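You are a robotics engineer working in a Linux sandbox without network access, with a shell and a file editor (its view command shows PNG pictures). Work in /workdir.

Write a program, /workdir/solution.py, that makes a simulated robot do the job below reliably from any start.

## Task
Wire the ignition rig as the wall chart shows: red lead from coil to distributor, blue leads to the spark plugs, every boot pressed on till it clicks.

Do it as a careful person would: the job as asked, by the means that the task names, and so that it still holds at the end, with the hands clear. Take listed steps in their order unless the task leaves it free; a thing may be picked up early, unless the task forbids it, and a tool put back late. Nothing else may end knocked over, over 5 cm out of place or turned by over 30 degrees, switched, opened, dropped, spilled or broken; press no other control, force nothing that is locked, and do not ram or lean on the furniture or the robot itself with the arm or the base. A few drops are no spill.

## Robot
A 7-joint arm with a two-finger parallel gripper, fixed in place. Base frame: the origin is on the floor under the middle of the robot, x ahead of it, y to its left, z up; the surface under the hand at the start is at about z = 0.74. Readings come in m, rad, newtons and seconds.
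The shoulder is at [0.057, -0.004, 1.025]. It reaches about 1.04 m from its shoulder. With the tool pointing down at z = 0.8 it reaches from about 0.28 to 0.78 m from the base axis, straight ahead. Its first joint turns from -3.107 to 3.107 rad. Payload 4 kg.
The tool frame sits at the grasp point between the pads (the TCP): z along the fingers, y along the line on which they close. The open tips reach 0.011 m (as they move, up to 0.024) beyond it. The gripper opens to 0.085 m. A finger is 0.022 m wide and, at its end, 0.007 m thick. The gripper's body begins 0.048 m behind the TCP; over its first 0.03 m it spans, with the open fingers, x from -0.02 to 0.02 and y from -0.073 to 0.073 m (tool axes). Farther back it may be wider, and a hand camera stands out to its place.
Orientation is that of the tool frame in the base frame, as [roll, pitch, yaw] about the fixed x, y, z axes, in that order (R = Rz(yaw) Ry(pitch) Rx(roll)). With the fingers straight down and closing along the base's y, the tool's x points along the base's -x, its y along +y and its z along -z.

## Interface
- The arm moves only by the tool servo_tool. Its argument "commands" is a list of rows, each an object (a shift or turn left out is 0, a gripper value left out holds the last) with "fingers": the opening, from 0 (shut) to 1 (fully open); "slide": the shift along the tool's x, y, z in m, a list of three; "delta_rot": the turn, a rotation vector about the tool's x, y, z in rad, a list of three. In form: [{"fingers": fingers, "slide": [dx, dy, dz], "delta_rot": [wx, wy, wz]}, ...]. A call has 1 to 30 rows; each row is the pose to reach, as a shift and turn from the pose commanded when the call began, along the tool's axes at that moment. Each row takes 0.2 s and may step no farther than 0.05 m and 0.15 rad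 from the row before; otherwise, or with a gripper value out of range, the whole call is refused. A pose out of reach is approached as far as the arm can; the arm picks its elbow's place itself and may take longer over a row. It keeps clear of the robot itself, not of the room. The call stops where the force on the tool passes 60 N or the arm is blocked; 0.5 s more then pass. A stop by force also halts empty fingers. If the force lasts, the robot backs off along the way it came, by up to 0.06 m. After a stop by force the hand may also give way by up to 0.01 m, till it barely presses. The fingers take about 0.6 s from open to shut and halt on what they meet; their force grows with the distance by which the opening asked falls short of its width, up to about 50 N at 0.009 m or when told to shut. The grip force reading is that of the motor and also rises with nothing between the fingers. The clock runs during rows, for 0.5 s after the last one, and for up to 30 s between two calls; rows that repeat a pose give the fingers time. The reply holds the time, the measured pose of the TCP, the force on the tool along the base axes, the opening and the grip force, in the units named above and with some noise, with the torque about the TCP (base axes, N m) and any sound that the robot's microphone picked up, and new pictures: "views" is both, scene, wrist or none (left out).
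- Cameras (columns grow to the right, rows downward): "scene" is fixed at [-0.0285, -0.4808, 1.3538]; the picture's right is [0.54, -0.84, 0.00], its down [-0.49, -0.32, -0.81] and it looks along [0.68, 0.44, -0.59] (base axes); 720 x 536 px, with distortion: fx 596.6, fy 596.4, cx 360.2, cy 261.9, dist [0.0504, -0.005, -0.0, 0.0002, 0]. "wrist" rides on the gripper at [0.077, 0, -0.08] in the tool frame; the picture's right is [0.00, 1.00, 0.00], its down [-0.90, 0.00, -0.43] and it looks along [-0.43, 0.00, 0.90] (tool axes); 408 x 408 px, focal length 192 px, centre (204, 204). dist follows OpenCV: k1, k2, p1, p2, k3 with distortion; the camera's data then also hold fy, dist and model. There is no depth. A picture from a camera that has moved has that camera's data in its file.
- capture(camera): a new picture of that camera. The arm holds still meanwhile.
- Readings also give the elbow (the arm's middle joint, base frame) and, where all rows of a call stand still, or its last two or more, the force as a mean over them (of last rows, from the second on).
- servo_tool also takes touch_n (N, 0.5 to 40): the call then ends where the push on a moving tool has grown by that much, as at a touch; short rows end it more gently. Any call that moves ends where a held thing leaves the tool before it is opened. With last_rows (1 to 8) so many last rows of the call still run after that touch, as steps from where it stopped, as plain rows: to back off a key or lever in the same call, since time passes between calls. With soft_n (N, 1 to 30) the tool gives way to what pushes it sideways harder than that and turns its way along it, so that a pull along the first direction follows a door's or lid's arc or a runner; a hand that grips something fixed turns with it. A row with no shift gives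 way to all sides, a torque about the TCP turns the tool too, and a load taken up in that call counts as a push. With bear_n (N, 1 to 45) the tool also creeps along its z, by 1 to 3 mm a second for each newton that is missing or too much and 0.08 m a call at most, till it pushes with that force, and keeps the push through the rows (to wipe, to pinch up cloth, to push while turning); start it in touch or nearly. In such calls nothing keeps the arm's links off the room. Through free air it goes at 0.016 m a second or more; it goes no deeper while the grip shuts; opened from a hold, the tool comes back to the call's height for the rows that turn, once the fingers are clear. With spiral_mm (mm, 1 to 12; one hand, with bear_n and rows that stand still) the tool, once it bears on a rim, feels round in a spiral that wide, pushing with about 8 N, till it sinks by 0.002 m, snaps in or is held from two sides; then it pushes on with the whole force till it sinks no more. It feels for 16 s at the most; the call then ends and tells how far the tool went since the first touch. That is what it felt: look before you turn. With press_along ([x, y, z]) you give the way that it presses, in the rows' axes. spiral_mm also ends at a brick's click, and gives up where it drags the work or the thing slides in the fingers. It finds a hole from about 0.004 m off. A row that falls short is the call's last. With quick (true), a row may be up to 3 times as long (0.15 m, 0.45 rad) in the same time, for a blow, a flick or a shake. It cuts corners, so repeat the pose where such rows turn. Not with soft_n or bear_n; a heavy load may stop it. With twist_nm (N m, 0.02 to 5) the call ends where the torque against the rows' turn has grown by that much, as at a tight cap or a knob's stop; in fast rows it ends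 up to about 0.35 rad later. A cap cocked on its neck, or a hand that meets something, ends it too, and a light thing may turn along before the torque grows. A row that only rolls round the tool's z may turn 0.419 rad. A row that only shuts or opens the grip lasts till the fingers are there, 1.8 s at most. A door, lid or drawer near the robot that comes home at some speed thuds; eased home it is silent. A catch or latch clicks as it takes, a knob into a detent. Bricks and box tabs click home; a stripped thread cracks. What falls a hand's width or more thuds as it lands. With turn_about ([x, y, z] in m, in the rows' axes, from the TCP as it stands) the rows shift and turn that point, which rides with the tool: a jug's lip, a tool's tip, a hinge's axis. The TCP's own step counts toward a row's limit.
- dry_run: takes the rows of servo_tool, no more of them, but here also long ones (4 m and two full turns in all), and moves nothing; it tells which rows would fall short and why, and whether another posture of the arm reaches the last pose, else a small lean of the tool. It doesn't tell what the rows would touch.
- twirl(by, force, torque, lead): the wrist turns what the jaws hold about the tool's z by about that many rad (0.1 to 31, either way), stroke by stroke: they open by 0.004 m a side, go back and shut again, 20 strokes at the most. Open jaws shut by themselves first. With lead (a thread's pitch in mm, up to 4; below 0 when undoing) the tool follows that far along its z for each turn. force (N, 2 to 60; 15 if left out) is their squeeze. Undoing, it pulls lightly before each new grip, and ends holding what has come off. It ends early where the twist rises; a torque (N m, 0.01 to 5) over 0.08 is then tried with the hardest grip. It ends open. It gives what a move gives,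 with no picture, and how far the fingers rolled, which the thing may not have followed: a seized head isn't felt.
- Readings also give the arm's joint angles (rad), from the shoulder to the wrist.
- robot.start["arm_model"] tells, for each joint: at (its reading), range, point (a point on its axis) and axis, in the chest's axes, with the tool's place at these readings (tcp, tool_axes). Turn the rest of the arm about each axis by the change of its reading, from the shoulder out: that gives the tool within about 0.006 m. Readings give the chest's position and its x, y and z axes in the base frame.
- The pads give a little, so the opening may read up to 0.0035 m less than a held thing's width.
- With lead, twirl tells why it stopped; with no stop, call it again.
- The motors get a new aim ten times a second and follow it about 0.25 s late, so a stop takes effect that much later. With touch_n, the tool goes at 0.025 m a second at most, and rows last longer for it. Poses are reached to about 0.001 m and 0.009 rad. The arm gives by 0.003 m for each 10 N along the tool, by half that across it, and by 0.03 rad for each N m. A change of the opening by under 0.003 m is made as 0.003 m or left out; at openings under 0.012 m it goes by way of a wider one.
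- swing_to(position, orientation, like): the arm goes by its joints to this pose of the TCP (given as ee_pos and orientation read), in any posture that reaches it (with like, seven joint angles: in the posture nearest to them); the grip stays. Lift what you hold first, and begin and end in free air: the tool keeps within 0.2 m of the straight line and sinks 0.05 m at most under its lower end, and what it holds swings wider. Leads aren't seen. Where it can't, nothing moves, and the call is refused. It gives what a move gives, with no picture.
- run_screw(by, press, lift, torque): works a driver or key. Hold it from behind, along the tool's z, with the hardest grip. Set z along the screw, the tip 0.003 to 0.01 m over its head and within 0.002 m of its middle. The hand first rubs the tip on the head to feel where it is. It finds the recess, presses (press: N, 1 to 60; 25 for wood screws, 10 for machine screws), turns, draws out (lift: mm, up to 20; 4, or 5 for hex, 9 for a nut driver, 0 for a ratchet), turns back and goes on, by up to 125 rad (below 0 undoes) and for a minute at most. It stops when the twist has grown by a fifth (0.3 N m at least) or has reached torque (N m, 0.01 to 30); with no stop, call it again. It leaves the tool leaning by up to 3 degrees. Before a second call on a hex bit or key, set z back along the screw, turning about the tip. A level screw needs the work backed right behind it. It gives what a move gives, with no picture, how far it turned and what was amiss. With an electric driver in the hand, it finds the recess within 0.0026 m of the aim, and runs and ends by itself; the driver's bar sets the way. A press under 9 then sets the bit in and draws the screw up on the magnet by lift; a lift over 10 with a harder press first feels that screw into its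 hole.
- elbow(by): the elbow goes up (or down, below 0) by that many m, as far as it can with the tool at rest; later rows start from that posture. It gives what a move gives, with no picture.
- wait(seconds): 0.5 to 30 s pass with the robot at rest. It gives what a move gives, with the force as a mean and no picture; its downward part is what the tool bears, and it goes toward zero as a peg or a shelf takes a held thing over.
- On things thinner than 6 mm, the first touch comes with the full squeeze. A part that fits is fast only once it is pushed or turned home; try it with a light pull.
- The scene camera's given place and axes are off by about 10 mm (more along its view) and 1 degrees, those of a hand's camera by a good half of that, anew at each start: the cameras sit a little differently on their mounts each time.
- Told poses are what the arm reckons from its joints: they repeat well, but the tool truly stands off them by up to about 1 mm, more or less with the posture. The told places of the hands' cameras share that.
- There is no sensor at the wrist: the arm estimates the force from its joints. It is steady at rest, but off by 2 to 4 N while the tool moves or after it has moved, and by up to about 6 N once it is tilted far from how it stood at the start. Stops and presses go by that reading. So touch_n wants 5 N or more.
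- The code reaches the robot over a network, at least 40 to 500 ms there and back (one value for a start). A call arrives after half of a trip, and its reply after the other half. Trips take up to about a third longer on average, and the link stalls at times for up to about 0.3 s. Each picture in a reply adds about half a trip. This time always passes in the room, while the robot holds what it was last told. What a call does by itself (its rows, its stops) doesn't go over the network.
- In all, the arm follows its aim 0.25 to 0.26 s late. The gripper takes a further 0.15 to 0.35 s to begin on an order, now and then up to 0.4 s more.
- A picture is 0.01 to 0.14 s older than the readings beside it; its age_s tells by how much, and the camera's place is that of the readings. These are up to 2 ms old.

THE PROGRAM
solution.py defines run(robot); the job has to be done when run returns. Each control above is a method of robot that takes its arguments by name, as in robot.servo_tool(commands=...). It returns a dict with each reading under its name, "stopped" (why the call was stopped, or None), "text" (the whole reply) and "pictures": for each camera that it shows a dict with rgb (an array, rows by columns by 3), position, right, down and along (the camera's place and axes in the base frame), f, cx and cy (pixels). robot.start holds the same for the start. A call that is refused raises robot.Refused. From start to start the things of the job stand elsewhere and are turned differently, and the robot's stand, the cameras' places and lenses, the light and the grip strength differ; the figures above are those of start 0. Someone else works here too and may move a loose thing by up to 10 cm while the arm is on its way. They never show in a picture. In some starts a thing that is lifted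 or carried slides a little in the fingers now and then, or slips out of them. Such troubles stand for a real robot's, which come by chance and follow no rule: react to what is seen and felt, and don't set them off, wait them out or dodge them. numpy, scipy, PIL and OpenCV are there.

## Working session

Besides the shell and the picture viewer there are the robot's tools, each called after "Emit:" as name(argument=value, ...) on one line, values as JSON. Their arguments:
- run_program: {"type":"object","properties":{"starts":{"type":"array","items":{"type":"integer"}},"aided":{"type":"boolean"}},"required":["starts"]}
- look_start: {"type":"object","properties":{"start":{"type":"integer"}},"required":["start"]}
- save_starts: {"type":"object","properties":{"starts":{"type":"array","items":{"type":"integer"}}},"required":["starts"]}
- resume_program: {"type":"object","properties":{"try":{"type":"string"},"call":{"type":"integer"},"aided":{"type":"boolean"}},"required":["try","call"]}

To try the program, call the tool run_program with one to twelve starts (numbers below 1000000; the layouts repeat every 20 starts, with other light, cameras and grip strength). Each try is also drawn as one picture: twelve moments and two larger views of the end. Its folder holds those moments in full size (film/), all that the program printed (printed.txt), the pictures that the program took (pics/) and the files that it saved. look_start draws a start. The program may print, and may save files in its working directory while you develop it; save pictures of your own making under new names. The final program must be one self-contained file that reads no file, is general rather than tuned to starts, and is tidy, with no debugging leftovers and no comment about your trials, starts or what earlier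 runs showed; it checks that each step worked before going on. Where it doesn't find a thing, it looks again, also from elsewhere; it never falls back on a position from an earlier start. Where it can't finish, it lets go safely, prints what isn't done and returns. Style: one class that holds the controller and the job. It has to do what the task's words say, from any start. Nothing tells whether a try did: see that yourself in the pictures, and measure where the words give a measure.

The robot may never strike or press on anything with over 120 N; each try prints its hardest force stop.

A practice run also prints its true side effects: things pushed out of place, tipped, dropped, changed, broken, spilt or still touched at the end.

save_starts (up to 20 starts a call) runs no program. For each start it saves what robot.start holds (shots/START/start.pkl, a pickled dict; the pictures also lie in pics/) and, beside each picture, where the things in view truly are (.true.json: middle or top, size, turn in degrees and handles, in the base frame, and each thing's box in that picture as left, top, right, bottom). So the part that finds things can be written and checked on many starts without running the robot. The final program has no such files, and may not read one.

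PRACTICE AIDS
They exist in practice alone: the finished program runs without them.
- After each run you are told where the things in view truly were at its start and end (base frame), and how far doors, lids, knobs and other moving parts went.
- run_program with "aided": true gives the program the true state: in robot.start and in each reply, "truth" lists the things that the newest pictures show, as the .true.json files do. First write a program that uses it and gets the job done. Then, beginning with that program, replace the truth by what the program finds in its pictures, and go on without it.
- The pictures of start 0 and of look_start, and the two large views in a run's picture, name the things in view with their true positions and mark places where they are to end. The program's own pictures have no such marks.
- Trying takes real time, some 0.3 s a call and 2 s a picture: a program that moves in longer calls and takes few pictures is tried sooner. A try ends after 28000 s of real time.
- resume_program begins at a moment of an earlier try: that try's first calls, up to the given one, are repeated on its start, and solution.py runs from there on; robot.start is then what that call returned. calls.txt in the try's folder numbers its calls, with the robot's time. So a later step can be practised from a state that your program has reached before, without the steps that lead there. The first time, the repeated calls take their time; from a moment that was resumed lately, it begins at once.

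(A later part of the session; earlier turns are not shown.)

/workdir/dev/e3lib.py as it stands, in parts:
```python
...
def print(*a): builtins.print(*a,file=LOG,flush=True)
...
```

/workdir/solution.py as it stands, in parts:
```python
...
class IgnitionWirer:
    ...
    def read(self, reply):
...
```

```bash
cd /workdir && awk 'length>130 {print FILENAME": "FNR": "$0}' solution.py; cat > dev/unused.py <<'E'
import ast,re,sys
s=open('solution.py').read(); t=ast.parse(s)
names=set()
for n in ast.walk(t):
    if isinstance(n,ast.FunctionDef): names.add(n.name)
for n in t.body:
    if isinstance(n,ast.Assign):
        for x in ast.walk(n.targets[0]):
            if isinstance(x,ast.Name): names.add(x.id)
    if isinstance(n,(ast.Import,ast.ImportFrom)):
        for a in n.names: names.add(a.asname or a.name)
for nm in sorted(names):
    if len(re.findall(r'\b'+nm+r'\b',s))<2: print('unused',nm)
for f in ast.walk(t):
    if isinstance(f,ast.FunctionDef):
        st={x.id for x in ast.walk(f) if isinstance(x,ast.Name) and isinstance(x.ctx,ast.Store)}
        ld={x.id for x in ast.walk(f) if isinstance(x,ast.Name) and isinstance(x.ctx,ast.Load)}
        args={a.arg for a in f.args.args}
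        u=(st|args)-ld-{'_','self'}
        if u: print(f.name,u)
at=set(re.findall(r'self\.(\w+)',s))
for a in sorted(at):
    if len(re.findall(r'\b'+a+r'\b',s))<2: print('attr once',a)
E
python dev/unused.py; sed -n 330,800p solution.py
```

```text
solution.py: 1422:                     options += [(cost[best] + extra, move.lines[best], cord, boot, overhang) for overhang, extra in extras.items()]
unused __init__
unused linear_sum_assignment
spot_rig {'count', 'found'}
        """How far the elbow gets behind the robot on its left, where the robot's own body is in the way."""
        x, y, _ = np.moveaxis(self.origin + elbow @ self.rig_axes.T, -1, 0)
        return np.minimum(0.02 - x, y + 0.04).clip(0)

    def servo(self, rows, **options):
        try:
            self.read(self.robot.servo_tool(commands=rows, **options))
        except self.robot.Refused as refusal:
            raise Trouble(f"a move was refused: {refusal}")
        return self.reply

    def follow(self, states, speed=0.04, gap=None, rest=0, **options):
        """Take the tool through these states, easing in and out. Tells whether it got to the last."""
        way = np.vstack([to_state(*self.aim), np.reshape(states, (-1, 6))])
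        way[:, 5] = np.unwrap(way[:, 5])
        steps = np.diff(way, axis=0)
        rows_needed = np.maximum(np.linalg.norm(steps[:, :3], axis=1) / speed,
                                 (np.linalg.norm(steps[:, 3:5], axis=1) + abs(steps[:, 5])) / min(0.135, 4.5 * speed))
        run = np.r_[0, np.cumsum(rows_needed + 1e-9)]
        weights = np.ones(int(np.ceil(run[-1])) + (run[-1] > 1.5))
        weights[[0, -1]] = 0.5 if len(weights) > 2 else 1.0
        at = np.r_[np.cumsum(weights) / weights.sum() * run[-1], [run[-1]] * rest]
        return self.run_rows(*from_state(np.stack([np.interp(at, run, column) for column in way.T], -1)), gap, **options)

    def run_rows(self, positions, axes, gap=None, **options):
        """Take the tool through these poses, one to a row. Tells whether it got to the last."""
        if gap is not None:
            self.gap = gap
        for chunk in np.array_split(np.arange(len(positions)), (len(positions) + 21) // 22):
            rows = [{"slide": ((positions[i] - self.aim[0]) @ self.aim[1]).tolist(),
                     "delta_rot": turn_vector(self.aim[1].T @ axes[i]).tolist()} for i in chunk]
            if gap is not None:
                rows[0]["fingers"] = gap / FULL_GAP
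            self.servo(rows, **options)
            self.aim = (positions[chunk[-1]], axes[chunk[-1]])
            if self.reply["stopped"] or "out of reach" in self.reply["text"]:
                self.take_stock()
                return False
        return True

    def take_stock(self):
        """Reckon further moves from the measured pose, so that small errors do not add up."""
        self.aim = (self.position, self.axes)

    def progress(self, route):
        """The index of the state of a route that the tool is nearest to."""
        position, axes = from_state(route)
        turns = np.linalg.norm(turn_vector(axes @ self.axes.T), axis=1)
        return int((np.linalg.norm(position - self.position, axis=1) + 0.1 * turns).argmin())

    def shift(self, offset, **options):
        return self.follow(to_state(self.aim[0] + offset, self.aim[1]), **options)

    def set_gap(self, gap):
        self.gap = gap
        return self.servo([{"fingers": gap / FULL_GAP}])["finger_gap"]

    # ------------------------------------------------------------------ keeping clear

    def furniture_distance(self, points):
        y, z = points[..., 1], points[..., 2]
        to_wall = self.wall - y - 0.015 * np.clip((z - 0.78) / 0.03, 0, 1)
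        return np.minimum(np.minimum(z - BENCH_TOP, to_wall), rig_distance(points))

    @staticmethod
    def cloud(parts):
        """A function that gives the distance of points from the nearest of these lines of points."""
        tree = cKDTree(np.vstack([np.full((1, 3), 9.0)] + list(parts)))
        return lambda points: np.minimum(tree.query(points, distance_upper_bound=0.12)[0], 0.12)

    @staticmethod
    def boot_core(boot):
        return boot.mouth - np.linspace(0.005, boot.length - 0.009, 5)[:, None] * boot.axis

    def seated_distance(self):
        return self.cloud(self.boot_core(self.seated_boot(post)) for post in self.seated)

    def obstacles(self, boot=None, cord=None):
        """Distance functions for the seated boots, the loose boots and the cords, but for this boot or lead."""
        skipped = [boot] + (cord.boots if cord else [])
        loose = [other for other in self.boots if other.post is None and not any(other is own for own in skipped)]
        lines = [other.points for other in self.cords if other is not cord] + self.guesses
        return (self.seated_distance(), self.cloud(self.boot_core(other) for other in loose),
                self.cloud(resample(line, 0.004) for line in lines))

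    def clearances(self, position, axes, spheres, obstacles):
        """For each pose, and each sphere and the forearm: the gap to what is fixed, and to what gives way.

        Spheres beyond the hand's own are its load, which alone may go below the bench's top, in front of the bench.
        """
        wrist = position - 0.31 * axes[..., 2]
        to_elbow = self.posture(position, axes).elbow - wrist
        forearm = wrist[..., None, :] + np.array([[0.15], [0.3], [0.5]]) * to_elbow[..., None, :]
        centres = np.concatenate([position[..., None, :] + spheres[:, :3] @ transposed(axes), forearm], -2)
        radii = np.r_[spheres[:, 3], [0.055] * 3]
        seated, loose, cords = obstacles
        hard, load = np.minimum(self.furniture_distance(centres), seated(centres) - BOOT_RADIUS), slice(HAND, len(spheres))
        hard[..., load] = np.maximum(hard[..., load], self.front - centres[..., load, 1])
        soft = np.minimum(loose(centres) - BOOT_RADIUS, cords(centres) - CORD_RADIUS)
        return hard - radii, soft - radii

    def plan_route(self, start, goals, spheres, obstacles, hold=BARE_TOOL, penalty=None):
        """Tool states on the best way found from the start to one of the goals, or None.

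        Start and goals are states of the tool, or of the boot if a hold is given.
        """
        count = 80
        ways = np.zeros((count, 4, 6))
        ways[:, 0], ways[:, 3] = start, goals[np.arange(count) % len(goals)]
        boldness = np.clip(np.linspace(-0.05, 1, count), 0, 1)[:, None]
        shares = np.sort(self.random.uniform(-0.3, 1.3, (count, 2, 2)), axis=1).clip(0, 1)
        ways[:, 1:3] = start + np.repeat(shares, 3, axis=2) * (ways[:, 3:] - start)
        ways[:, 1:3, 2] += boldness * self.random.uniform(0.0, 0.35, (count, 1))
        ways[:, 1:3, :2] += boldness[..., None] * self.random.normal(0, 0.07, (count, 2, 2))
        outward = unit((ways[:, 1:3, :3] - self.shoulder) * [1, 1, 0])
        ways[:, 1:3, 3:5] += (boldness * self.random.uniform(-0.2, 0.7, (count, 2)))[..., None] * outward[..., 1::-1] * [1, -1]
        ends = ways[1::4, ::3]
        backs = unit(self.random.uniform(0, 3, (len(ends), 2, 1)) * UP - held_pose(hold, *from_state(ends))[1][..., 2])
        ways[1::4, 1:3] = ends + np.pad(self.random.uniform(0.03, 0.25, (len(ends), 2, 1)) * backs, ((0, 0), (0, 0), (0, 3)))
        for spread, bearable in ((1.0, 0.05), (0.6, 0.05), (0.4, 0.05), (1.0, 0.6), (0.6, 0.6), (0.3, 0.6), (0.0, np.inf)):
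            states, cost, risk = self.rate_ways(ways, spheres, obstacles, hold)
            if penalty:
                risk = risk + penalty(states)
            order = np.argsort(cost + risk)
            if risk[order[0]] < bearable:
                break
            ways = np.tile(ways[order[:8]], (count // 8, 1, 1))
            ways[8:, 1:3] += spread * self.random.normal(0, [0.035, 0.035, 0.035, 0.15, 0.15, 0.25], (count - 8, 2, 6))
        if risk[order[0]] > 50:
            return None
        return to_state(*held_pose(hold, *from_state(states[order[0]])))

    def rate_ways(self, ways, spheres, obstacles, hold):
        """Closely spaced states along each way, its effort, and its risk, which is over 100 if it cannot be gone."""
        legs = np.diff(ways, axis=1)
        lengths = np.linalg.norm(legs[..., :3], axis=-1) + 0.2 * np.linalg.norm(legs[..., 3:], axis=-1) + 1e-6
        run = np.c_[np.zeros(len(ways)), np.cumsum(lengths, axis=1)]
        steps = np.linspace(0, 1, int(np.clip(np.median(run[:, -1]) / 0.02, 12, 60)))
        states = transposed(np.array([[np.interp(steps * r[-1], r, column) for column in way.T] for r, way in zip(run, ways)]))
        position, axes = held_pose(hold, *from_state(states))

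        hard, soft = self.clearances(position, axes, spheres, obstacles)
        ends = np.minimum(hard[:, :1], hard[:, -1:])
        fault = np.clip(np.minimum(ends - 0.002, 0.008) - hard, 0, None).max((1, 2))
        closeness = 200 * np.clip(np.minimum(ends, 0.03) - hard, 0, None).max(-1)
        ends = np.minimum(soft[:, :1], soft[:, -1:])
        closeness += 400 * np.clip(np.clip(ends, 0.006, 0.022) - soft, 0, None).max(-1)
        contact = 400 * np.clip(np.minimum(ends - 0.002, 0.006) - soft, 0, 0.01).max((1, 2))
        joints, (straight, cramp) = np.tile(self.joints, (len(ways), 1)), np.zeros((2, len(ways)))
        for step in range(1, len(steps)):
            joints, miss, elbow = self.track(joints, position[:, step], axes[:, step])
            fault = np.max([fault, miss - 0.012, 0.1 - self.furniture_distance(elbow)], axis=0)
            straight = np.max([straight, 0.35 - abs(joints[:, 1]), 0.3 - abs(joints[:, 5])], axis=0)
            cramp = np.max([cramp, (0.15 - joints[:, 1]).clip(max=0.25), self.backward(elbow)], axis=0)
        wound = abs(joints[:, 4] + joints[:, 6] - self.posture(position[:, -1], axes[:, -1]).roll) > np.pi
        fault = np.max([fault, self.track(joints, position[:, -1], axes[:, -1])[1] - 0.002, 0.01 * wound], axis=0)
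        awkward = np.clip(abs(joints[:, [2, 4, 6]]) - [0.8, 1.7, 2.6], 0, None) @ [0.6, 1.5, 1.5] + 1.5 * straight
        effort = run[:, -1] + ways[..., 2].max(1) + awkward
        return states, effort, closeness.mean(1) * run[:, -1] + contact + 10 * cramp + (fault > 0) * (100 + 1000 * fault)

    def raise_elbow(self):
        """Bring the elbow back over the line from the shoulder to the wrist."""
        if abs(self.joints[2]) > 0.55 and self.joints[1] > 0 and self.posture(self.position, self.axes).lean > 0.2:
            try:
                self.read(self.robot.elbow(by=0.3))
            except self.robot.Refused:
                pass

    def go_to_rest(self):
        """Take the hand well clear of the rig and its leads, and swing the arm into its plain posture."""
        like = np.r_[azimuth(self.rig_axes @ (np.array([-0.3, 0.04, 0.0]) - self.shoulder)), REST[1:]]
        (position,), (axes,), _, _ = self.forward(like[None])
        try:
            self.travel(position, axes)
        except Trouble:
            self.shift(max(position[2] - self.position[2], 0.0) * UP, speed=0.03)
        if abs(self.joints - like).max() > 1.0:
            try:
                self.read(self.robot.swing_to(position=(self.origin + self.rig_axes @ position).tolist(), like=like.tolist(),
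                                              orientation=Rotation.from_matrix(self.rig_axes @ axes).as_euler("xyz").tolist()))
            except self.robot.Refused:
                return
            self.take_stock()

    def unwind(self):
        """Return to the plain posture if the arm has wound itself up or leans over backwards."""
        _, shoulder, upper_roll, _, fore_roll, _, hand_roll = self.joints
        if shoulder < 0 or abs(upper_roll) > 1.25 or abs(fore_roll) > 2.0 or abs(fore_roll + hand_roll) > 3.4:
            self.go_to_rest()

    def travel(self, position, axes, gap=None, rest=1):
        """Take the empty hand to this pose."""
        spheres = hand_spheres(max(self.gap, gap or 0))
        for _ in range(2):
            start, goals = to_state(*self.aim), np.tile(to_state(position, axes), (2, 1))
            twist = wrap(goals[0, 5] - start[5])
            goals[:, 5] = start[5] + twist - [0, np.copysign(2 * np.pi, twist)]
            route = self.plan_route(start, goals, spheres, self.obstacles())
            arrived = route is not None and self.follow(route, speed=0.048, gap=gap, rest=rest)
            if route is not None and not arrived:
                self.follow(route[max(self.progress(route) - 1, 0)::-1][:5], speed=0.03)
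            self.raise_elbow()
            self.take_stock()
            if arrived:
                return
        raise Trouble("no way to a pose")
    # ------------------------------------------------------------------ finding the rig

    def make_view(self, picture):
        """A picture with its camera's pose in the working frame, the mount's error taken out."""
        told = frame(picture["along"], np.array(picture["right"])).T
        position = picture["position"] + self.mount[:3] @ told
        return Record(picture=picture, position=(position - self.origin) @ self.rig_axes,
                      axes=turn(self.mount[3:]).T @ told @ self.rig_axes,
                      f=picture["f"], centre=np.array([picture["cx"], picture["cy"]]))

    def take_view(self):
        self.views.append(self.make_view(self.robot.capture(camera="wrist")["pictures"]["wrist"]))

    @staticmethod
    def spot_rig(pictures, near=None):
        """The rough place of the green board with its red cap in the base frame, and how well it matches."""
        cell = 0.005
        xs, ys = (np.arange(-1.0, 1.0, cell),) * 2 if near is None else near[:2, None] + np.arange(-0.36, 0.36, cell)
        yaws = np.radians(np.arange(0, 360, 3)) if near is None else near[3] + np.radians(np.arange(-10, 11))
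        maps, counts = np.zeros((2, 2, len(xs) * len(ys)), np.float32)
        for picture in pictures:
            red, green, blue = cv2.split(cv2.GaussianBlur(picture["rgb"].astype(np.float32), (0, 0), 0.7) + 3)
            masks = ((green > 1.17 * red) & (green > 1.08 * blue) & (green > 25),
                     (red > 1.65 * green) & (red > 1.8 * blue) & (red > 40))
            camera = np.array([picture["right"], picture["down"], picture["along"]])
            for found, count, mask, height in zip(maps, counts, masks, (BOXES[0][3], DRUMS[0][3])):
                local = (grid(xs, ys, [height]) - picture["position"]) @ camera.T
                flat = local[:, :2] / np.maximum(local[:, 2:], 0.05)
                flat *= 1 + picture.get("dist", [0])[0] * dot(flat, flat)[:, None].clip(0, 1)
                pixels = (flat * picture["f"] + [picture["cx"], picture["cy"]]).clip(-99, 9999)
                found += sample(np.float32(mask), pixels) * (local[:, 2] > 0.05)
                count += sample(np.float32(green > 0.6 * np.median(green)), pixels) * (local[:, 2] > 0.05)
        board, cap = np.minimum(maps / np.maximum(counts, 1), 1).reshape(2, len(xs), len(ys))
        offsets = grid(*[np.arange(-62, 63) * cell] * 2).reshape(125, 125, 2)
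        best = (-np.inf, None)
        for yaw in yaws:
            x, y = np.moveaxis(offsets @ turn(yaw * UP)[:2, :2], -1, 0)
            plate = 2.0 * ((abs(x) < 0.257) & (abs(y) < 0.065)) - ((abs(x) < 0.29) & (abs(y) < 0.1))
            match = cv2.filter2D(board, -1, plate) + cv2.filter2D(cap, -1, 2.0 * (np.hypot(x - CAP_X, y) < 0.043))
            i, j = np.unravel_index(match.argmax(), match.shape)
            if match[i, j] > best[0]:
                best = (match[i, j], np.array([xs[i], ys[j], 0.0, yaw]))
        return best[1], best[0] * cell ** 2 / (0.514 * 0.13)

    @staticmethod
    def find_mark(view, point, is_bolt, gate):
        """The pixel of a bolt's head or a post's brass tip near this point, or None."""
        cell = 0.0005
        half = int((gate + 0.008) / cell)
        steps = np.arange(-half, half + 1) * cell
        patch = sample(view.picture["rgb"], project(view, grid(steps, steps, [0]) + point)[0])
        red, green, blue = patch.reshape(len(steps), len(steps), 3).transpose(2, 0, 1).astype(np.float32) + 5
        image = ((red + blue) / 2 - green) / (red + green + blue) if is_bolt else np.log(green)
        inner, outer = (0.0052, 0.008) if is_bolt else (0.003, 0.0052)
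        rim = int(outer / cell)
        radius = np.hypot(*np.meshgrid(*[np.arange(-rim, rim + 1) * cell] * 2))
        disc = np.clip((inner - radius) / 0.0015 + 0.5, 0, 1).astype(np.float32)
        match = cv2.matchTemplate(image, disc, cv2.TM_CCOEFF_NORMED, mask=(radius <= outer).astype(np.float32))
        match = np.nan_to_num(match, nan=0, posinf=0, neginf=0)
        i, j = np.unravel_index(match.argmax(), match.shape)
        if match[i, j] < 0.75 or min(i, j) == 0 or max(i, j) == len(match) - 1:
            return None
        fine = [(c - a) / (2 * (2 * b - a - c) + 1e-9) for a, b, c in (match[i - 1:i + 2, j], match[i, j - 1:j + 2])]
        return project(view, point + np.array([i + fine[0] + rim - half, j + fine[1] + rim - half, 0]) * cell)[0]

    def fit_rig(self):
        """Fit the rig's place and the camera's mount to the bolts and brass tips. Gives the marks that fit, if enough do."""
        pictures = [view.picture for view in self.views]

        def adopt(values):
            self.mount, self.origin, self.rig_axes = values[:6], values[6:9], turn(values[9] * UP)
            self.views = [self.make_view(picture) for picture in pictures]

        def errors(values):
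            adopt(values)
            misses = [project(self.views[k], MARKS[i])[0] - pixel for k, i, pixel in seen]
            return np.r_[np.ravel(misses), values[:3] * 30, values[3:6] * 15, values[8] * 60]

        values, misses, seen = np.r_[self.mount, self.place], np.zeros(0), []
        for gate in (0.016, 0.012, 0.008, 0.005, 0.003):
            adopt(values)
            seen = []
            for k, view in enumerate(self.views):
                for i, point in enumerate(MARKS):
                    column, row = project(view, point)[0]
                    if 8 < column < 400 and 8 < row < CLEAR_ROWS and unit(point - view.position)[2] < -0.68:
                        pixel = self.find_mark(view, point, i < len(BOLTS), gate)
                        if pixel is not None:
                            seen.append((k, i, pixel))
            fit = least_squares(errors, values, loss="cauchy", f_scale=max(0.4, 100 * gate), x_scale=0.01)
            values, misses = fit.x, np.linalg.norm(fit.fun[:2 * len(seen)].reshape(-1, 2), axis=1)
        adopt(values)
        self.set_frame(values[6:])
        good = [i for (_, i, _), miss in zip(seen, misses) if miss < 0.6]
        return MARKS[good if len(good) >= max(24, 0.7 * len(seen)) and len(set(good)) >= 8 else []]

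    def measure_bench(self):
        """Find the bench's front edge and the wall, where the wood ends."""
        ys = np.arange(-0.3, 0.5, 0.002)
        points = grid(np.arange(-0.4, 0.5, 0.01), ys, [BENCH_TOP])
        warmth = np.full((len(self.views), len(points)), np.nan)
        for row, view in zip(warmth, self.views):
            pixels = project(view, points)[0]
            inside = (pixels > 1).all(1) & (pixels < [406, CLEAR_ROWS]).all(1)
            colour = sample(view.picture["rgb"], pixels[inside]) + 5.0
            row[inside] = np.log(colour[:, 1] / colour[:, 2])
        columns = warmth.reshape(-1, len(ys))
        drop = columns[:, :-4] - columns[:, 4:]
        known = np.isfinite(drop).sum(0) >= 15
        profile = np.zeros(drop.shape[1])
        profile[known] = np.nanmedian(drop[:, known], axis=0)
        profile, ys = np.convolve(profile, np.ones(3) / 3, "same"), ys[2:-2]
        if (profile * (ys > 0.2)).max() > 0.08:
            self.wall = ys[(profile * (ys > 0.2)).argmax()]
        if (profile * (ys < -0.08)).min() < -0.08:
            self.front = ys[(profile * (ys < -0.08)).argmin()]
        self.bench_measured = profile.max() > 0.08 and profile.min() < -0.08

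    def locate_rig(self, attempt):
        """Find the rig roughly from afar, then exactly from above, which also tells how the hand's camera sits."""
        pictures = self.robot.start["pictures"]
        if attempt:
            swing = turn(0.5 * (-1) ** attempt * (attempt - 1) * UP)
            place = self.shoulder + swing @ (self.position - self.shoulder)
            self.shift(max(1.15 - self.position[2], 0.0) * UP)
            self.travel(np.r_[place[:2], 1.15], swing @ self.axes)
            pictures = {name: self.robot.capture(camera=name)["pictures"][name] for name in pictures}
        place, match = max((self.spot_rig([picture]) for picture in pictures.values()), key=lambda found: found[1])
        if match < 0.4:
            raise Trouble("the rig was not seen")
        self.set_frame(place)
        self.raise_elbow()
        self.views = []
        roll = self.posture(self.position, self.axes).roll
        self.look(MARKS, 1, ranges=(0.36, 0.45), steep=True, roll=roll.clip(-2.2, 2.2))
        for share in (1.3, 0.2, -0.9, -1.9):
            self.look(MARKS, 1, ranges=(0.24, 0.34), steep=True, roll=np.sign(roll) * share)
        self.set_frame(self.spot_rig([view.picture for view in self.views], near=place)[0])
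        if not (self.fit_rig()[:, 0] > 0.2).any():
            self.look(MARKS, 2, ranges=(0.2, 0.3), steep=True)
            self.look(BOLTS[2:], 2, ranges=(0.2, 0.35), steep=True)
            if not len(self.fit_rig()):
                raise Trouble("the rig could not be measured")
        self.measure_light()

    # ------------------------------------------------------------------ choosing views

    def hidden_by_rig(self, eyes, points):
        """Whether the coil, the cap or the plug block stands between each eye and each point."""
        hidden = np.zeros((len(eyes), len(points)), bool)
        rays = eyes[:, None] - points
        for height in (0.77, 0.795, 0.82):
            share = (height - points[:, 2]) / np.maximum(rays[..., 2], 1e-3)
            x, y = np.moveaxis(points[:, :2] + share[..., None] * rays[..., :2], -1, 0)
            inside = (np.hypot(x - CAP_X, y) < 0.043) | (np.hypot(x - COIL_X, y) < 0.026)
            left, right, half, top = BOXES[1]
            hidden |= (share > 0) & (inside | ((height < top) & (left < x) & (x < right) & (abs(y) < half)))
        return hidden

    def information(self, eyes, axes, points, steep):
        """What a picture from each camera pose tells of each point's place, as 3 x 3 matrices."""
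        rays = points - eyes[:, None]
        local = rays @ transposed(axes)
        flat = local[..., :2] / np.maximum(local[..., 2:], 1e-3)
        past_fingers = flat[..., 1] < np.where(abs(flat[..., 0]) < 0.25, 0.6, 0.1)
        seen = (local[..., 2] > 0.05) & (abs(flat) < 0.92).all(-1) & past_fingers & ~self.hidden_by_rig(eyes, points)
        way = unit(rays)
        seen &= way[..., 2] < (-0.75 if steep else np.interp(points[:, 2], (0.8, 0.95), (-0.55, -0.1)))
        return (np.eye(3) - way[..., None] * way[..., None, :]) * (seen / dot(rays, rays).clip(0.02))[..., None, None]

    def look(self, points, count, ranges, steep=False, roll=None, margin=0.03, gap=None):
        """Take pictures of these points from the places that add most to the pictures at hand."""
        tries = 4000
        targets = points[self.random.integers(len(points), size=tries)]
        targets += self.random.uniform(0, 1, (tries, 1)) * (points.mean(0) - targets)
        sight = unit(self.random.normal(0, 0.3 if steep else 0.75, (tries, 3)) * [1, 1, 0] - UP)
        eyes = targets - sight * self.random.uniform(*ranges, (tries, 1))
        along = unit(sight - self.random.uniform(0, 1.5, (tries, 1)) * UP + self.random.normal(0, 0.25, (tries, 3)))
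        axes = frame(along, heading(self.random.uniform(-np.pi, np.pi, tries)))
        position = eyes - axes @ CAMERA
        posture = self.posture(position, axes)
        rolls = posture.roll
        keep = (posture.strain < -0.05) & (posture.lean > 0.05) & (along[:, 2] < -0.45) & (abs(rolls) < 2.4)
        keep &= self.backward(posture.elbow) == 0
        if roll is not None:
            keep &= abs(rolls - roll) < 0.35
        ease = np.interp(posture.lean, (0.05, 0.3), (0.4, 1.0))
        position, axes, eyes, rolls, ease = (values[keep] for values in (position, axes, eyes, rolls, ease))
        spheres, obstacles = hand_spheres(gap or self.gap), self.obstacles()
        hard, soft = self.clearances(position, axes, spheres, obstacles)
        keep = np.flatnonzero((hard.min(1) > max(margin, 0.03)) & (soft.min(1) > margin))[:500]
        position, axes, eyes, rolls, ease = (values[keep] for values in (position, axes, eyes, rolls, ease))
        if not len(keep):
            raise Trouble("no place to look from")
        headroom = [self.clearances(position + lift * UP, axes, spheres, obstacles)[1].min(1) for lift in (0.04, 0.08, 0.12)]
        ease *= np.interp(np.min(headroom, axis=0), (0.0, 0.02), (0.4, 1.0))
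        gains = self.information(eyes, CAMERA_AXES @ transposed(axes), points, steep)
        known = np.eye(3) * 0.03 / np.mean(ranges) ** 2 + np.zeros((len(points), 1, 1))
        for view in self.views:
            known = known + self.information(view.position[None], view.axes[None], points, steep)[0]
        stops = np.c_[position, 0.25 * axes[:, :, 2], 0.25 * rolls]
        here = np.r_[self.position, 0.25 * self.axes[:, 2], 0.25 * self.posture(self.position, self.axes).roll]
        chosen = []
        for _ in range(count):
            worth = np.log(np.linalg.det(known + gains)).mean(1) - np.log(np.linalg.det(known)).mean()
            used = np.vstack([np.zeros(3), eyes[chosen]] + [view.position for view in self.views])
            worth *= np.minimum(np.linalg.norm(eyes[:, None] - used, axis=-1).min(1) / (0.4 * ranges[0]), 1)
            detour = np.linalg.norm(stops[:, None] - np.vstack([here, stops[chosen]]), axis=-1).min(1)
            chosen.append(int((worth * ease / (1 + 0.6 * detour)).argmax()))
            known = known + gains[chosen[-1]]
        while chosen:
            nearest = min(chosen, key=lambda i: np.linalg.norm(stops[i] - here))
            chosen.remove(nearest)
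            try:
                self.unwind()
                self.travel(position[nearest], axes[nearest])
                if gap and self.gap != gap:
                    self.set_gap(gap)
            except Trouble:
                continue
            self.take_view()
            here = stops[nearest]

    # ------------------------------------------------------------------ seeing the leads

    def measure_light(self):
        """The gains that turn the bench's wood into its nominal colour."""
        points = grid(np.arange(-0.45, 0.45, 0.01), np.r_[-0.11:-0.08:0.01, 0.08:0.28:0.01], [BENCH_TOP])
        colours = []
        for view in self.views:
            pixels = project(view, points)[0]
            colours.append(sample(view.picture["rgb"], pixels[(pixels > 1).all(1) & (pixels < [406, CLEAR_ROWS]).all(1)]))
        self.gains = np.float32(WOOD / np.median(np.vstack(colours), axis=0))

    def segment(self, view):
        """Give a view, at twice its size, its brightness and for each colour the depth inside that colour's patches."""
        if hasattr(view, "maps"):
            return
        colour = cv2.GaussianBlur(view.picture["rgb"] * self.gains, (0, 0), 0.4)
        red, green, blue = cv2.split(cv2.resize(colour, None, fx=2, fy=2, interpolation=cv2.INTER_CUBIC))
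        value = np.maximum(np.maximum(red, green), blue)
        warm, greenish = (red - blue) / (red + 0.1), (green - (red + blue) / 2) / (green + 0.1)
        bluish, reddish = (blue - (red + green) / 2) / (blue + 0.1), (red - green) / (red + 0.1)

        grey = (warm < 0.22) & (greenish < 0.1) & (bluish < 0.17)
        lower = (grey & (value < 0.72) | (value < 0.25)).astype(np.uint8)
        lower[:2 * CLEAR_ROWS - 40] = 0
        labels = cv2.connectedComponents(cv2.morphologyEx(lower, cv2.MORPH_OPEN, np.ones((5, 5))))[1]
        hand = np.isin(labels, labels[-1][labels[-1] > 0])
        free = cv2.dilate(hand.astype(np.uint8), np.ones((15, 15))) == 0
        rig = self.silhouette(view, [(radius + 0.002) * RING[:, None] + [(x, y, BOXES[0][3]), (x, y, top)]
                                     for x, y, radius, top in DRUMS])
        left, right, half, top = BOXES[1]
        block = self.silhouette(view, [grid((left, right), (-half, half), (BOXES[0][3], top))])
        rays = np.c_[(grid(*[np.arange(204) * 2.0] * 2)[:, ::-1] - view.centre) / view.f, np.ones(204 ** 2)] @ view.axes
        ground = view.position + rays * (BENCH_TOP - view.position[2]) / np.minimum(rays[:, 2:], -1e-3)
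        on_bench = (abs(ground[:, 0]) < BENCH_END + 0.01) & (ground[:, 1] > self.front) & (ground[:, 1] < self.wall + 0.1)
        on_bench = cv2.resize(on_bench.astype(np.uint8).reshape(204, 204), value.shape) > 0

        faint = (cv2.morphologyEx(bluish, cv2.MORPH_TOPHAT, np.ones((15, 15))) > 0.3) & (bluish > 0.02) & (value > 0.58)
        dark = (warm < np.interp(value, (0.3, 0.55), (0.22, 0.29))) & (greenish < 0.1) & (bluish < 0.2) & (value < 0.62)
        masks = {"blue": (bluish > 0.17) & (value > 0.38) | faint, "red": reddish > np.where(rig, 0.53, 0.35), "dark": dark}
        lead = cv2.dilate((masks["blue"] | masks["red"] | dark).astype(np.uint8), np.ones((3, 3))) > 0
        against = np.float32(free * np.where(rig | block, 0.05, np.where(lead, 0.15, 1.0)))
        view.maps = {}
```

```bash
cd /workdir && sed -n 800,1200p solution.py
```

```text
        view.maps = {}
        for name, mask in masks.items():
            inside, outside = (cv2.distanceTransform(m.astype(np.uint8), cv2.DIST_L2, 3) for m in (mask, ~mask))
            trust = np.float32(free & on_bench & ~rig if name == "dark" else free)
            view.maps[name] = np.int16(100 * cv2.merge([(inside - outside).clip(-99, 99) / 2, trust, against]))
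        view.edges = np.int16(1000 * cv2.merge([value, cv2.dilate(np.float32(dark), np.ones((3, 3))), np.float32(free)]))

    @staticmethod
    def silhouette(view, bodies):
        """The pixels, at twice the view's size, that these convex bodies cover."""
        image = np.zeros((816, 816), np.uint8)
        for corners in bodies:
            pixels, depth = project(view, corners.reshape(-1, 3))
            if depth.min() > 0.01:
                cv2.fillConvexPoly(image, cv2.convexHull(np.int32(2 * pixels + 1)), 1)
        return image > 0

    def evidence(self, points, colour, radius, views=None):
        """How well the views agree that a body of this colour and radius is centred on each point: 1 at best.

        A view says nothing of points that the bench hides from it.
        """
        total, weight = np.zeros(points.shape[:-1]), np.full(points.shape[:-1], 0.7)
        low = hangs(points)
        for view in views or self.views:
            self.segment(view)
            pixels, depth = project(view, points)
            inside, trust, against = np.moveaxis(sample(view.maps[colour], 2 * pixels + 0.5), -1, 0) / np.float32(100)
            share = np.where(inside > 0, trust, against)
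            rays = view.position - points[low]
            share[low] *= points[low][:, 1] + rays[:, 1] / rays[:, 2] * (BENCH_TOP - points[low][:, 2]) < self.front
            total += share * np.clip(inside * depth / view.f / radius, -2.5, 1)
            weight += share
        return total / weight

    def spot_boots(self):
        """Likely boots: dark bodies with a cord at one end."""
        points = grid(np.arange(-0.62, BENCH_END, 0.005), np.arange(self.front - 0.02, self.wall, 0.005),
                      np.arange(0.7495, 0.9, 0.005))
        for view in self.views:
            points = points[self.evidence(points, "dark", 0.007, [view]) > -0.4]
        worth = self.evidence(points, "dark", 0.007)
        keep = (worth > 0.25) & (self.furniture_distance(points) > 0.004)
        points, worth = points[keep], worth[keep]
        axes = np.vstack([heading(np.linspace(0, 2 * np.pi, max(1, int(36 * np.cos(slope))), endpoint=False)) * np.cos(slope)
                          + np.sin(slope) * UP for slope in np.radians(np.arange(-90, 46, 15))])
        centres = []
        while len(points) and len(centres) < 700:
            centres.append(points[worth.argmax()])
            keep = np.linalg.norm(points - centres[-1], axis=1) > 0.0052
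            points, worth = points[keep], worth[keep]
        if not centres:
            return []
        line = np.array(centres)[:, None, None] + axes[:, None] * np.array([-0.032, -0.024, -0.017, -0.004, 0.01])[:, None]
        body = self.evidence(line[:, :, 3:], "dark", 0.007).min(-1)
        stubs = np.array([self.evidence(line[:, :, :3], colour, CORD_RADIUS).mean(-1) for colour in CORD_LENGTH])
        worth = np.minimum(stubs.max(0), 0.6) + np.minimum(body, 0.6)
        worth[np.minimum(stubs.max(0), body) < 0.05] = 0
        found = []
        for _ in range(30):
            if worth.max() < 0.4:
                break
            i, j = np.unravel_index(worth.argmax(), worth.shape)
            colour = list(CORD_LENGTH)[stubs[:, i, j].argmax()]
            tail = centres[i] - 0.0125 * axes[j]
            worth[np.linalg.norm(line[:, :, 2] - line[i, j, 2], axis=-1) < 0.012] = 0
            boot = max((self.fit_boot(Record(mouth=tail + length * axes[j], axis=axes[j], length=length, post=None))
                        for length in ((SHORT, LONG) if colour == "blue" else (SHORT,))), key=lambda fitted: fitted.quality)
            if boot.quality > 0.3:
                found.append((colour, boot))
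        return found

    def overlap(self, boot, other):
        return np.linalg.norm(self.boot_core(boot)[:, None] - self.boot_core(other), axis=-1).min() < 0.011

    def outline(self, boot, view, gate):
        """Points of a boot's outline in a view, their outward normals, and the edges found near them."""
        stations = [(0.0, BOOT_RADIUS), (boot.length - 0.006, BOOT_RADIUS), (boot.length, 0.0055)]
        ring = RING @ frame(boot.axis, [0.3, 0.5, 0.8]).T
        corners = np.vstack([boot.mouth - back * boot.axis + radius * ring for back, radius in stations])
        pixels, depth = project(view, corners)
        if depth.min() < 0.04 or pixels.max(0).min() < 0 or pixels.min() > 408:
            return None
        self.segment(view)
        hull = cv2.convexHull(np.float32(pixels), returnPoints=False)[:, 0]
        loop = resample(corners[np.r_[hull, hull[0]]], 0.0025)
        points, pixels = (loop[1:] + loop[:-1]) / 2, project(view, loop)[0]
        normals = unit(np.diff(pixels, axis=0))[:, ::-1] * [1, -1]
        pixels = project(view, points)[0]
        normals *= np.sign(dot(normals, pixels - pixels.mean(0)))[:, None]
        reach = max(1.5, gate * view.f / depth.mean())
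        steps = np.arange(-reach - 1, reach + 1.01, 0.25)
        across = pixels[:, None] + steps[:, None] * normals[:, None]
        value, dark, free = np.moveaxis(sample(view.edges, 2 * across + 0.5), -1, 0) / 1000
        nearness = 1 - 0.4 * (steps[4:-4] / reach) ** 2
        rise = (value[:, 6:-2] - value[:, 2:-6]) / (value[:, :-8] + 0.25) * dark[:, :-8] * nearness
        best = rise.argmax(1)
        rows = np.arange(len(points))
        open_view = free.min(1) > 0.5
        found = open_view & (rise[rows, best] > 0.16) & (best > 0) & (best < rise.shape[1] - 1)
        return Record(view=view, points=points[found], normals=normals[found], scale=depth.mean() / view.f,
                      edges=(pixels + steps[4:-4][best, None] * normals)[found], count=open_view.sum())

    def fit_boot(self, boot, views=None, gates=(0.007, 0.005, 0.003, 0.002)):
        """Move a boot until its outline lies on the edges in the views. Its quality is the share that does."""
        boot, prior = Record(**vars(boot)), np.diag(np.array([0.004] * 3 + [0.15] * 2 + [0.0002]) ** -2)
        for gate in gates:
            outlines = [found for found in (self.outline(boot, view, gate) for view in views or self.views) if found]
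            middle, sides = boot.mouth - boot.axis * boot.length / 2, frame(boot.axis, [0.3, 0.5, 0.8])[:, :2]
            slopes, misses, noise = [np.zeros((0, 6))], [[]], [[]]
            for found in outlines:
                pixels, depth = project(found.view, found.points)
                pull = np.c_[found.normals, -dot(found.normals, pixels - found.view.centre) / found.view.f] @ found.view.axes
                stretch = np.linalg.norm(pull, axis=1)
                pull /= stretch[:, None]
                slopes.append(np.c_[pull, np.cross(found.points - middle, pull) @ sides, np.ones(len(pull))])
                misses.append(dot(found.normals, found.edges - pixels) * depth / found.view.f / stretch)
                noise.append(np.full(len(pull), 0.0003 + 0.3 * found.scale))
            slopes, misses, noise = np.vstack(slopes), np.concatenate(misses), np.concatenate(noise)
            rims = boot.mouth - np.outer((0, boot.length - 0.006), boot.axis) - BOOT_RADIUS * frame(boot.axis, UP + 1e-6)[:, 0]
            lifts = np.c_[[UP, UP], np.cross(rims - middle, UP) @ sides, [0, 0]]
            sunk = np.where(rims[:, 1] > self.front, BENCH_TOP - 0.0005 - rims[:, 2], -1)
            step, left, resting = np.zeros(6), misses, sunk > 0
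            for _ in range(5):
                weights = 1 / (noise ** 2 + (gate / 6) ** 2 + left ** 2)
                knowledge = slopes.T @ (slopes * weights[:, None]) + prior
                support = 1e9 * lifts.T * resting
                step = np.linalg.solve(knowledge + support @ lifts, slopes.T @ (weights * misses) + support @ sunk)
                left, resting = misses - slopes @ step, sunk > lifts @ step
            boot.axis = turn(sides @ step[3:5]) @ boot.axis
            boot.mouth = middle + step[:3] + boot.axis * boot.length / 2
        boot.doubt = np.sqrt(np.linalg.eigvalsh(np.linalg.inv(knowledge)[:3, :3])[-1])
        boot.quality = (abs(left) < 1.5 * noise).sum() / (sum(found.count for found in outlines) + 10)
        *inside, beyond = self.evidence(boot.mouth + np.outer((-0.015, -0.007, 0.005), boot.axis), "dark", 0.005, views)
        boot.quality -= 0.4 * (max(beyond + 0.3, 0) + max(0.3 - min(inside), 0)) + 150 * max(boot.doubt - 0.0012, 0)
        return boot

    def trace(self, colour, boot, taken, goal=None):
        """Follow the cord from a boot's tail to its other boot, which may be known, keeping off what is taken."""
        step, length = 0.008, CORD_LENGTH[colour]
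        far_length = LONG if colour == "blue" and boot.length == SHORT else SHORT
        bends = np.vstack([np.zeros((1, 3))] + [angle * RING[first::3] for first, angle in ((0, 0.16), (1, 0.34), (2, 0.34))])
        points, ways, scores = (boot.mouth - boot.length * boot.axis)[None], -boot.axis[None], np.zeros(1)
        history, best, seated = [], None, self.seated_distance()
        for count in range(1, int(length / step) + 4):
            sides = frame(ways, [0.3, 0.5, 0.8])
            ways = unit(ways[:, None] + bends @ transposed(sides)).reshape(-1, 3)
            parents = np.repeat(np.arange(len(points)), len(bends))
            history.append([points, None])
            points = points[parents] + step * ways
            scores = (scores[:, None] - 2.0 * dot(bends, bends)).ravel() + self.evidence(points, colour, CORD_RADIUS)
            scores -= 300 * np.clip(0.0025 + np.where(points[:, 1] > self.front, BENCH_TOP, 0) - points[:, 2], 0, None)
            scores -= 250 * np.clip(0.005 - taken(points), 0, None) + hangs(points) * (1 + ways[:, 2])
            scores -= 300 * np.clip(-0.002 - rig_distance(points), 0, None)
            if goal:
                to_go = goal.mouth + (goal.length + min(0.04, max(length - count * step, 0))) * UP - points
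                scores -= 40 * np.clip(np.linalg.norm(to_go, axis=1) - max(length - 0.02 - count * step, 0.012), 0, None)
            order = np.argsort(-scores)
            cells = np.c_[np.floor(points[order] / 0.003), np.round(ways[order] * 1.5)] @ 1009.0 ** np.r_[0:3, -1, -1.3, -1.6]
            keep = order[np.sort(np.unique(cells, return_index=True)[1])[:220]]
            points, ways, scores = points[keep], ways[keep], scores[keep]
            history[-1][1] = parents[keep]
            if abs(count * step - length) < 0.025:
                body = points[:, None] + ways[:, None] * np.linspace(0.006, far_length - 0.006, 4)[:, None]
                mistaken = (goal is None) * (seated(body).min(1) < 0.012)
                worth = (scores / count * length / step + 6 * self.evidence(body, "dark", 0.007).mean(1) - 30 * mistaken
                         - ((count * step - length) / 0.014) ** 2) / (length / step + 6)
                if best is None or worth.max() > best[0]:
                    best = (worth.max(), count, worth.argmax(), points[worth.argmax()], ways[worth.argmax()])
        score, count, index, tail, way = best
        line = [tail]
        for earlier, parents in history[count - 1::-1]:
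            index = parents[index]
            line.append(earlier[index])
        far = Record(mouth=tail + far_length * way, axis=way, length=far_length, post=None)
        return Record(colour=colour, points=np.array(line[::-1]), boots=[boot, goal or far], score=score)

    def seated_boot(self, post):
        length, depth = (LONG, 0.0165) if "plug" in post else (SHORT, 0.0113)
        return Record(mouth=POSTS[post] - depth * UP, axis=-UP, length=length, post=post, quality=1.0)

    def still_seated(self, colour, post):
        """Whether the views show a boot right down on this post, with its cord rising from it."""
        seat = self.seated_boot(post)
        fitted = self.fit_boot(seat, gates=(0.005, 0.003, 0.002))
        cord = self.evidence(seat.mouth + np.outer(seat.length + np.array([0.004, 0.008, 0.012]), UP), colour, CORD_RADIUS)
        raised = self.popped and fitted.quality > 0.3 and fitted.mouth[2] - seat.mouth[2] > 0.003
        return cord.mean() > (-0.9 if self.popped else -1.5) and not raised

    def find_leads(self):
        """Build the picture of all five leads from the views at hand."""
        self.cords, self.guesses = [], []

        def taken():
            return self.cloud(resample(cord.points, 0.002) for cord in self.cords)

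        def accept(cord):
            if cord.boots[1].post is None:
                cord.boots[1] = self.fit_boot(cord.boots[1])
            self.cords.append(cord)

        anchors = [(colour, [self.seated_boot(post) for post in posts if post in self.seated]) for colour, *posts in WIRING]
        for colour, ends in sorted(anchors, key=lambda anchor: -len(anchor[1])):
            if ends:
                accept(self.trace(colour, ends[0], taken(), *ends[1:]))
        seeds = self.spot_boots()
        traces = []
        while True:
            known = [boot for cord in self.cords for boot in cord.boots]
            wanted = {colour: sum(row[0] == colour for row in WIRING) - sum(cord.colour == colour for cord in self.cords)
                      for colour in CORD_LENGTH}
            traces += [Record(colour=colour, boots=[boot], score=1.0 + boot.quality, made=-1) for colour, boot in seeds]
            seeds = []
            traces = [cord for cord in traces
                      if wanted[cord.colour] and not any(self.overlap(cord.boots[0], boot) for boot in known)]
            cord = max(traces, key=lambda cord: cord.score, default=None)
            if cord is None or cord.score < 0.1:
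                break
            if cord.made < 0 or cord.made < len(self.cords) and (taken()(cord.points) < 0.004).sum() > 1:
                vars(cord).update(vars(self.trace(cord.colour, cord.boots[0], taken())), made=len(self.cords))
                cord.score -= max(0.0, 0.6 - cord.boots[0].quality)
            else:
                accept(cord)
        self.boots = known + [cord.boots[0] for cord in traces]

    # ------------------------------------------------------------------ planning grips

    def rate_poses(self, position, axes, away, gap, obstacles, backs=(0.0, 0.3, 0.6, 1.0)):
        """The risk of having the hand at these poses with this opening and of drawing it back; inf if it cannot be."""
        position, axes, away = position.reshape(-1, 3), axes.reshape(-1, 3, 3), away.reshape(-1, 3)
        strain = np.maximum(self.posture(position, axes).strain, self.posture(position + STAND_OFF * away, axes).strain)
        risk = np.where(strain < 0, 3 * np.clip(strain + 0.25, 0, None), np.inf)
        worst = np.zeros(len(risk))
        for back in backs:
            left = np.flatnonzero(np.isfinite(risk + worst))
            if len(left):
                drawn_back = position[left] + back * STAND_OFF * away[left]
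                hard, soft = self.clearances(drawn_back, axes[left], hand_spheres(gap), obstacles)
                pads, body = hard[:, :PADS].min(1), hard[:, PADS:].min(1)
                found = 80 * np.clip(0.015 - body, 0, None) + 50 * np.clip(0.018 - soft[:, PADS:].min(1), 0, None)
                found += 450 * np.clip(0.003 - soft[:, :PADS].min(1), 0, None)
                worst[left] = np.maximum(worst[left], np.where((pads > 0.0012) & (body > 0.004), found, np.inf))
        return risk + worst

    def tries_at(self, boot):
        return sum(np.linalg.norm(place - boot.mouth) < 0.012 for place in self.tried)

    def rate_grips(self, boot, rolls=np.radians(np.arange(0, 360, 10)), openings=OPENINGS, lead=None):
        """For each side of a boot and each hold: the risk of taking it so, the opening, and the boot's frames.

        The closing fingers may push the given lead aside. Where the hand has been before, other grips get their turn.
        """
        ways = holds(boot.length)
        frames = frame(boot.axis, UP + [1e-3, 0, 0]) @ turn(rolls[:, None] * UP)
        position, axes = held_pose(ways, boot.mouth, frames[:, None])
        away = unit(frames[:, None, :, 0] - axes[..., 2])
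        closed = self.rate_poses(position, axes, away, GRIP_GAP, self.obstacles(boot, lead), backs=(0.0,))
        obstacles = self.obstacles(boot)
        risks = [self.rate_poses(position + lag(gap) * axes[..., 2], axes, away, gap, obstacles) for gap, _ in openings]
        risks = (np.maximum(closed, risks) + np.array(openings)[:, 1:]).reshape(len(openings), len(frames), -1)
        return Record(risk=risks.min(0) + ways.cost + self.tries_at(boot) * self.random.uniform(1.0, 3.0, risks.shape[1:]),
                      gap=np.array(openings)[risks.argmin(0), 0], frames=frames, roll=self.posture(position, axes).roll)

    def far_end(self, cord, boot, post):
        """Where the tail of a lead's other boot will be once this one is on the post."""
        other = other_boot(cord, boot)
        tail = other.mouth - other.length * other.axis
        if other.post:
            return tail
        return np.r_[(POSTS[post] + 0.63 * CORD_LENGTH[cord.colour] * unit((tail - POSTS[post]) * [1, 1, 0]))[:2], 0.775]

    def own_arch(self, cord, boot, post, swing=0.0):
        """The shape that a lead's cord will have with this boot on the post, swung about the post by this angle."""
        seat = self.seated_boot(post)
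        start = seat.mouth + seat.length * UP
        end = start + turn(swing * UP) @ (self.far_end(cord, boot, post) - start)
        return arch(start, UP, end, UP, CORD_LENGTH[cord.colour])

    def rate_pressings(self, cord, boot, post):
        """For each side of the post and each hold: the risk of pressing the boot on from there."""
        frames = frame(-UP, heading(np.radians(np.arange(0, 360, 10))))
        position, axes = held_pose(holds(boot.length), self.seated_boot(post).mouth, frames[:, None])
        away = unit(frames[:, None, :, 0] - axes[..., 2])
        seated, loose, cords = self.obstacles(cord=cord)
        own = self.cloud([resample(self.own_arch(cord, boot, post), 0.004)])
        obstacles = (seated, loose, lambda points: np.minimum(cords(points), own(points) + 0.004))
        risk = np.maximum(self.rate_poses(position, axes, away, GRIP_GAP, obstacles, backs=(0.0,)),
                          self.rate_poses(position, axes, away, RELEASE_GAP, obstacles)).reshape(len(frames), -1)
        return Record(risk=risk, frames=frames, roll=self.posture(position, axes).roll)

    def plan_pressing(self, cord, boot, post):
        """The best way to take a boot to a post: its risk, the grip, and the sides of the post in order of merit."""
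        grips, pressings = self.rate_grips(boot), self.rate_pressings(cord, boot, post)
        other = other_boot(cord, boot)
        before = azimuth(other.mouth - boot.mouth)
        swing = wrap(azimuth(self.far_end(cord, boot, post) - POSTS[post]) - before)
        twists = to_state(np.tile(boot.mouth, (len(grips.frames), 1)), grips.frames)[:, 5]
        sides = azimuth(pressings.frames[..., 0])
        spin = swing + (sides - before - swing) % (2 * np.pi) - ((twists - before) % (2 * np.pi))[:, None]
        risk = grips.risk[:, None] + pressings.risk + ((0.2 if other.post else 0.04) * (spin - 1.7 * swing) ** 2)[..., None]
        orbit = wrap(azimuth(POSTS[post] - self.shoulder) - azimuth(boot.mouth - self.shoulder))
        risk[abs(pressings.roll - grips.roll[:, None] - spin[..., None] + orbit) > 2.6] = np.inf
        roll, _, hold = np.unravel_index(risk.argmin(), risk.shape)
        order = np.argsort(risk[roll, :, hold])
        order = order[risk[roll, order, hold] < risk.min() + 2]
        plan = self.make_grip(boot, grips, roll, hold, risk.min())
        plan.spins, plan.cord, plan.end = spin[roll, order], cord, boot
        plan.excess = plan.risk - min(pressings.risk.min(), 9.0) - 0.7
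        return plan

    @staticmethod
    def make_grip(boot, grips, roll, hold, risk):
        ways = holds(boot.length)
        return Record(risk=risk, boot=boot, side=grips.frames[roll][:, 0], gap=grips.gap[roll, hold],
                      width=GRIP_GAP if boot.length else PINCH_GAP, overhang=0.0, way=1,
                      roll=grips.roll[roll, hold], offset=ways.offset[hold], axes=ways.axes[hold], depth=ways.depth[hold])

    # ------------------------------------------------------------------ handling a boot

    def boot_pose(self, grip):
        """The pose of the boot in the hand."""
        axes = self.aim[1] @ grip.axes.T
        return self.aim[0] - axes @ grip.offset, axes

    def forget(self, cord, guesses):
        """Put guesses in the place of a lead that is being moved."""
        self.cords = [other for other in self.cords if other is not cord]
        self.boots = [other for other in self.boots if not any(other is own for own in cord.boots)]
        self.guesses = guesses

    def check_grip(self):
        if abs(self.reply["finger_gap"] - self.grip.width) > 0.0028:
            raise Trouble("the lead is not between the fingers")

    def inspect(self, boot):
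        """Place a boot exactly by pictures from close by."""
        first = len(self.views)
        self.look(self.boot_core(boot)[[0, -1]], 2, ranges=(0.13, 0.22), margin=0.025)
        boot.views = self.views[first:]
        self.refit(boot, 0.012)

    def refit(self, boot, slack):
        """Fit a boot anew with its close views, once the latest has shown that it is still there."""
        fitted = self.fit_boot(boot, boot.views)
        there = self.evidence(self.boot_core(fitted), "dark", 0.005, self.views[-1:]).mean()
        moved = np.linalg.norm(self.boot_core(fitted).mean(0) - self.boot_core(boot).mean(0))
        if there < -0.1 or moved > slack:
            raise Trouble("the boot is not where it was")
        vars(boot).update(vars(self.fit_boot(fitted, gates=(0.003, 0.002, 0.0015))))

    def take(self, grip):
        """Close the fingers on a boot or a cord, after a last look from just before it."""
        boot = grip.boot

        def pose(back, gap=grip.gap):
            position, axes = held_pose(grip, boot.mouth, frame(boot.axis, grip.side))
            return position + lag(gap) * axes[:, 2] + back * unit(frame(boot.axis, grip.side)[:, 0] - axes[:, 2]), axes

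        self.tried.append(boot.mouth)
        self.unwind()
        try:
            self.travel(*pose(STAND_OFF), gap=grip.gap, rest=2)
        except Trouble:
            self.go_to_rest()
            self.travel(*pose(STAND_OFF), gap=grip.gap, rest=2)
        self.take_view()
        if boot.length:
            boot.views = boot.views + self.views[-1:]
            self.refit(boot, 0.005)
        elif self.evidence(boot.piece, grip.cord.colour, 0.007, self.views[-1:]).mean() < -0.4:
            raise Trouble("the cord is not where it was")
        grip.back = (pose(STAND_OFF)[0] - pose(0.0)[0]) @ pose(0.0)[1]
        grip.route, self.grip = None, grip
        if not self.follow([to_state(*pose(back)) for back in (0.6 * STAND_OFF, 0.008)], speed=0.012):
            raise Trouble("the hand was stopped before the lead")
        self.follow(to_state(*pose(0.0 if boot.length else -0.001)), speed=0.004, touch_n=8)
        short = (self.position - pose(0.0)[0]) @ frame(boot.axis, grip.side)[:, 0]
        if short > max(grip.depth - 0.0025, 0.0025):
            raise Trouble("something is under the fingers")
        for gap in np.arange(grip.gap - 0.01, 0.03, -0.01) if lag(grip.gap) else ():
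            self.follow(to_state(*pose(-0.001, gap)), gap=gap, rest=2)
        self.set_gap(0.0)
        grip.offset = (self.aim[0] - boot.mouth) @ frame(boot.axis, grip.side)
        self.check_grip()

    def carry(self, grip, goals, lift=0.035):
        """Lift what is held and take it to the first of these states that can be reached."""
        cord, other = grip.cord, other_boot(grip.cord, grip.end)
        start = to_state(*self.boot_pose(grip)) + [0, -0.02 * (grip.boot.mouth[1] > self.wall - 0.07), lift, 0, 0, 0]
        stub = np.arange(0.009 - grip.overhang, grip.boot.length + 0.05, 0.009)
        radii = np.where(stub + grip.overhang < grip.end.length, BOOT_RADIUS, CORD_RADIUS)
        load = (-grip.way * stub[:, None] * UP - grip.offset) @ grip.axes
        spheres = np.vstack([hand_spheres(GRIP_GAP), np.c_[load, radii]])

        def beyond_ends(values, allowed):
            return np.clip(values - np.maximum(values[:, [0, -1]].max(1, keepdims=True), allowed), 0, None).max(1)

        def strain(states):
            """The risk of winding the cord round the hand, of tugging at a seated boot, or of lifting a loose one."""
            mouths, axes = from_state(states)
            towards = (other.mouth - mouths) * [1, 1, 0]
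```

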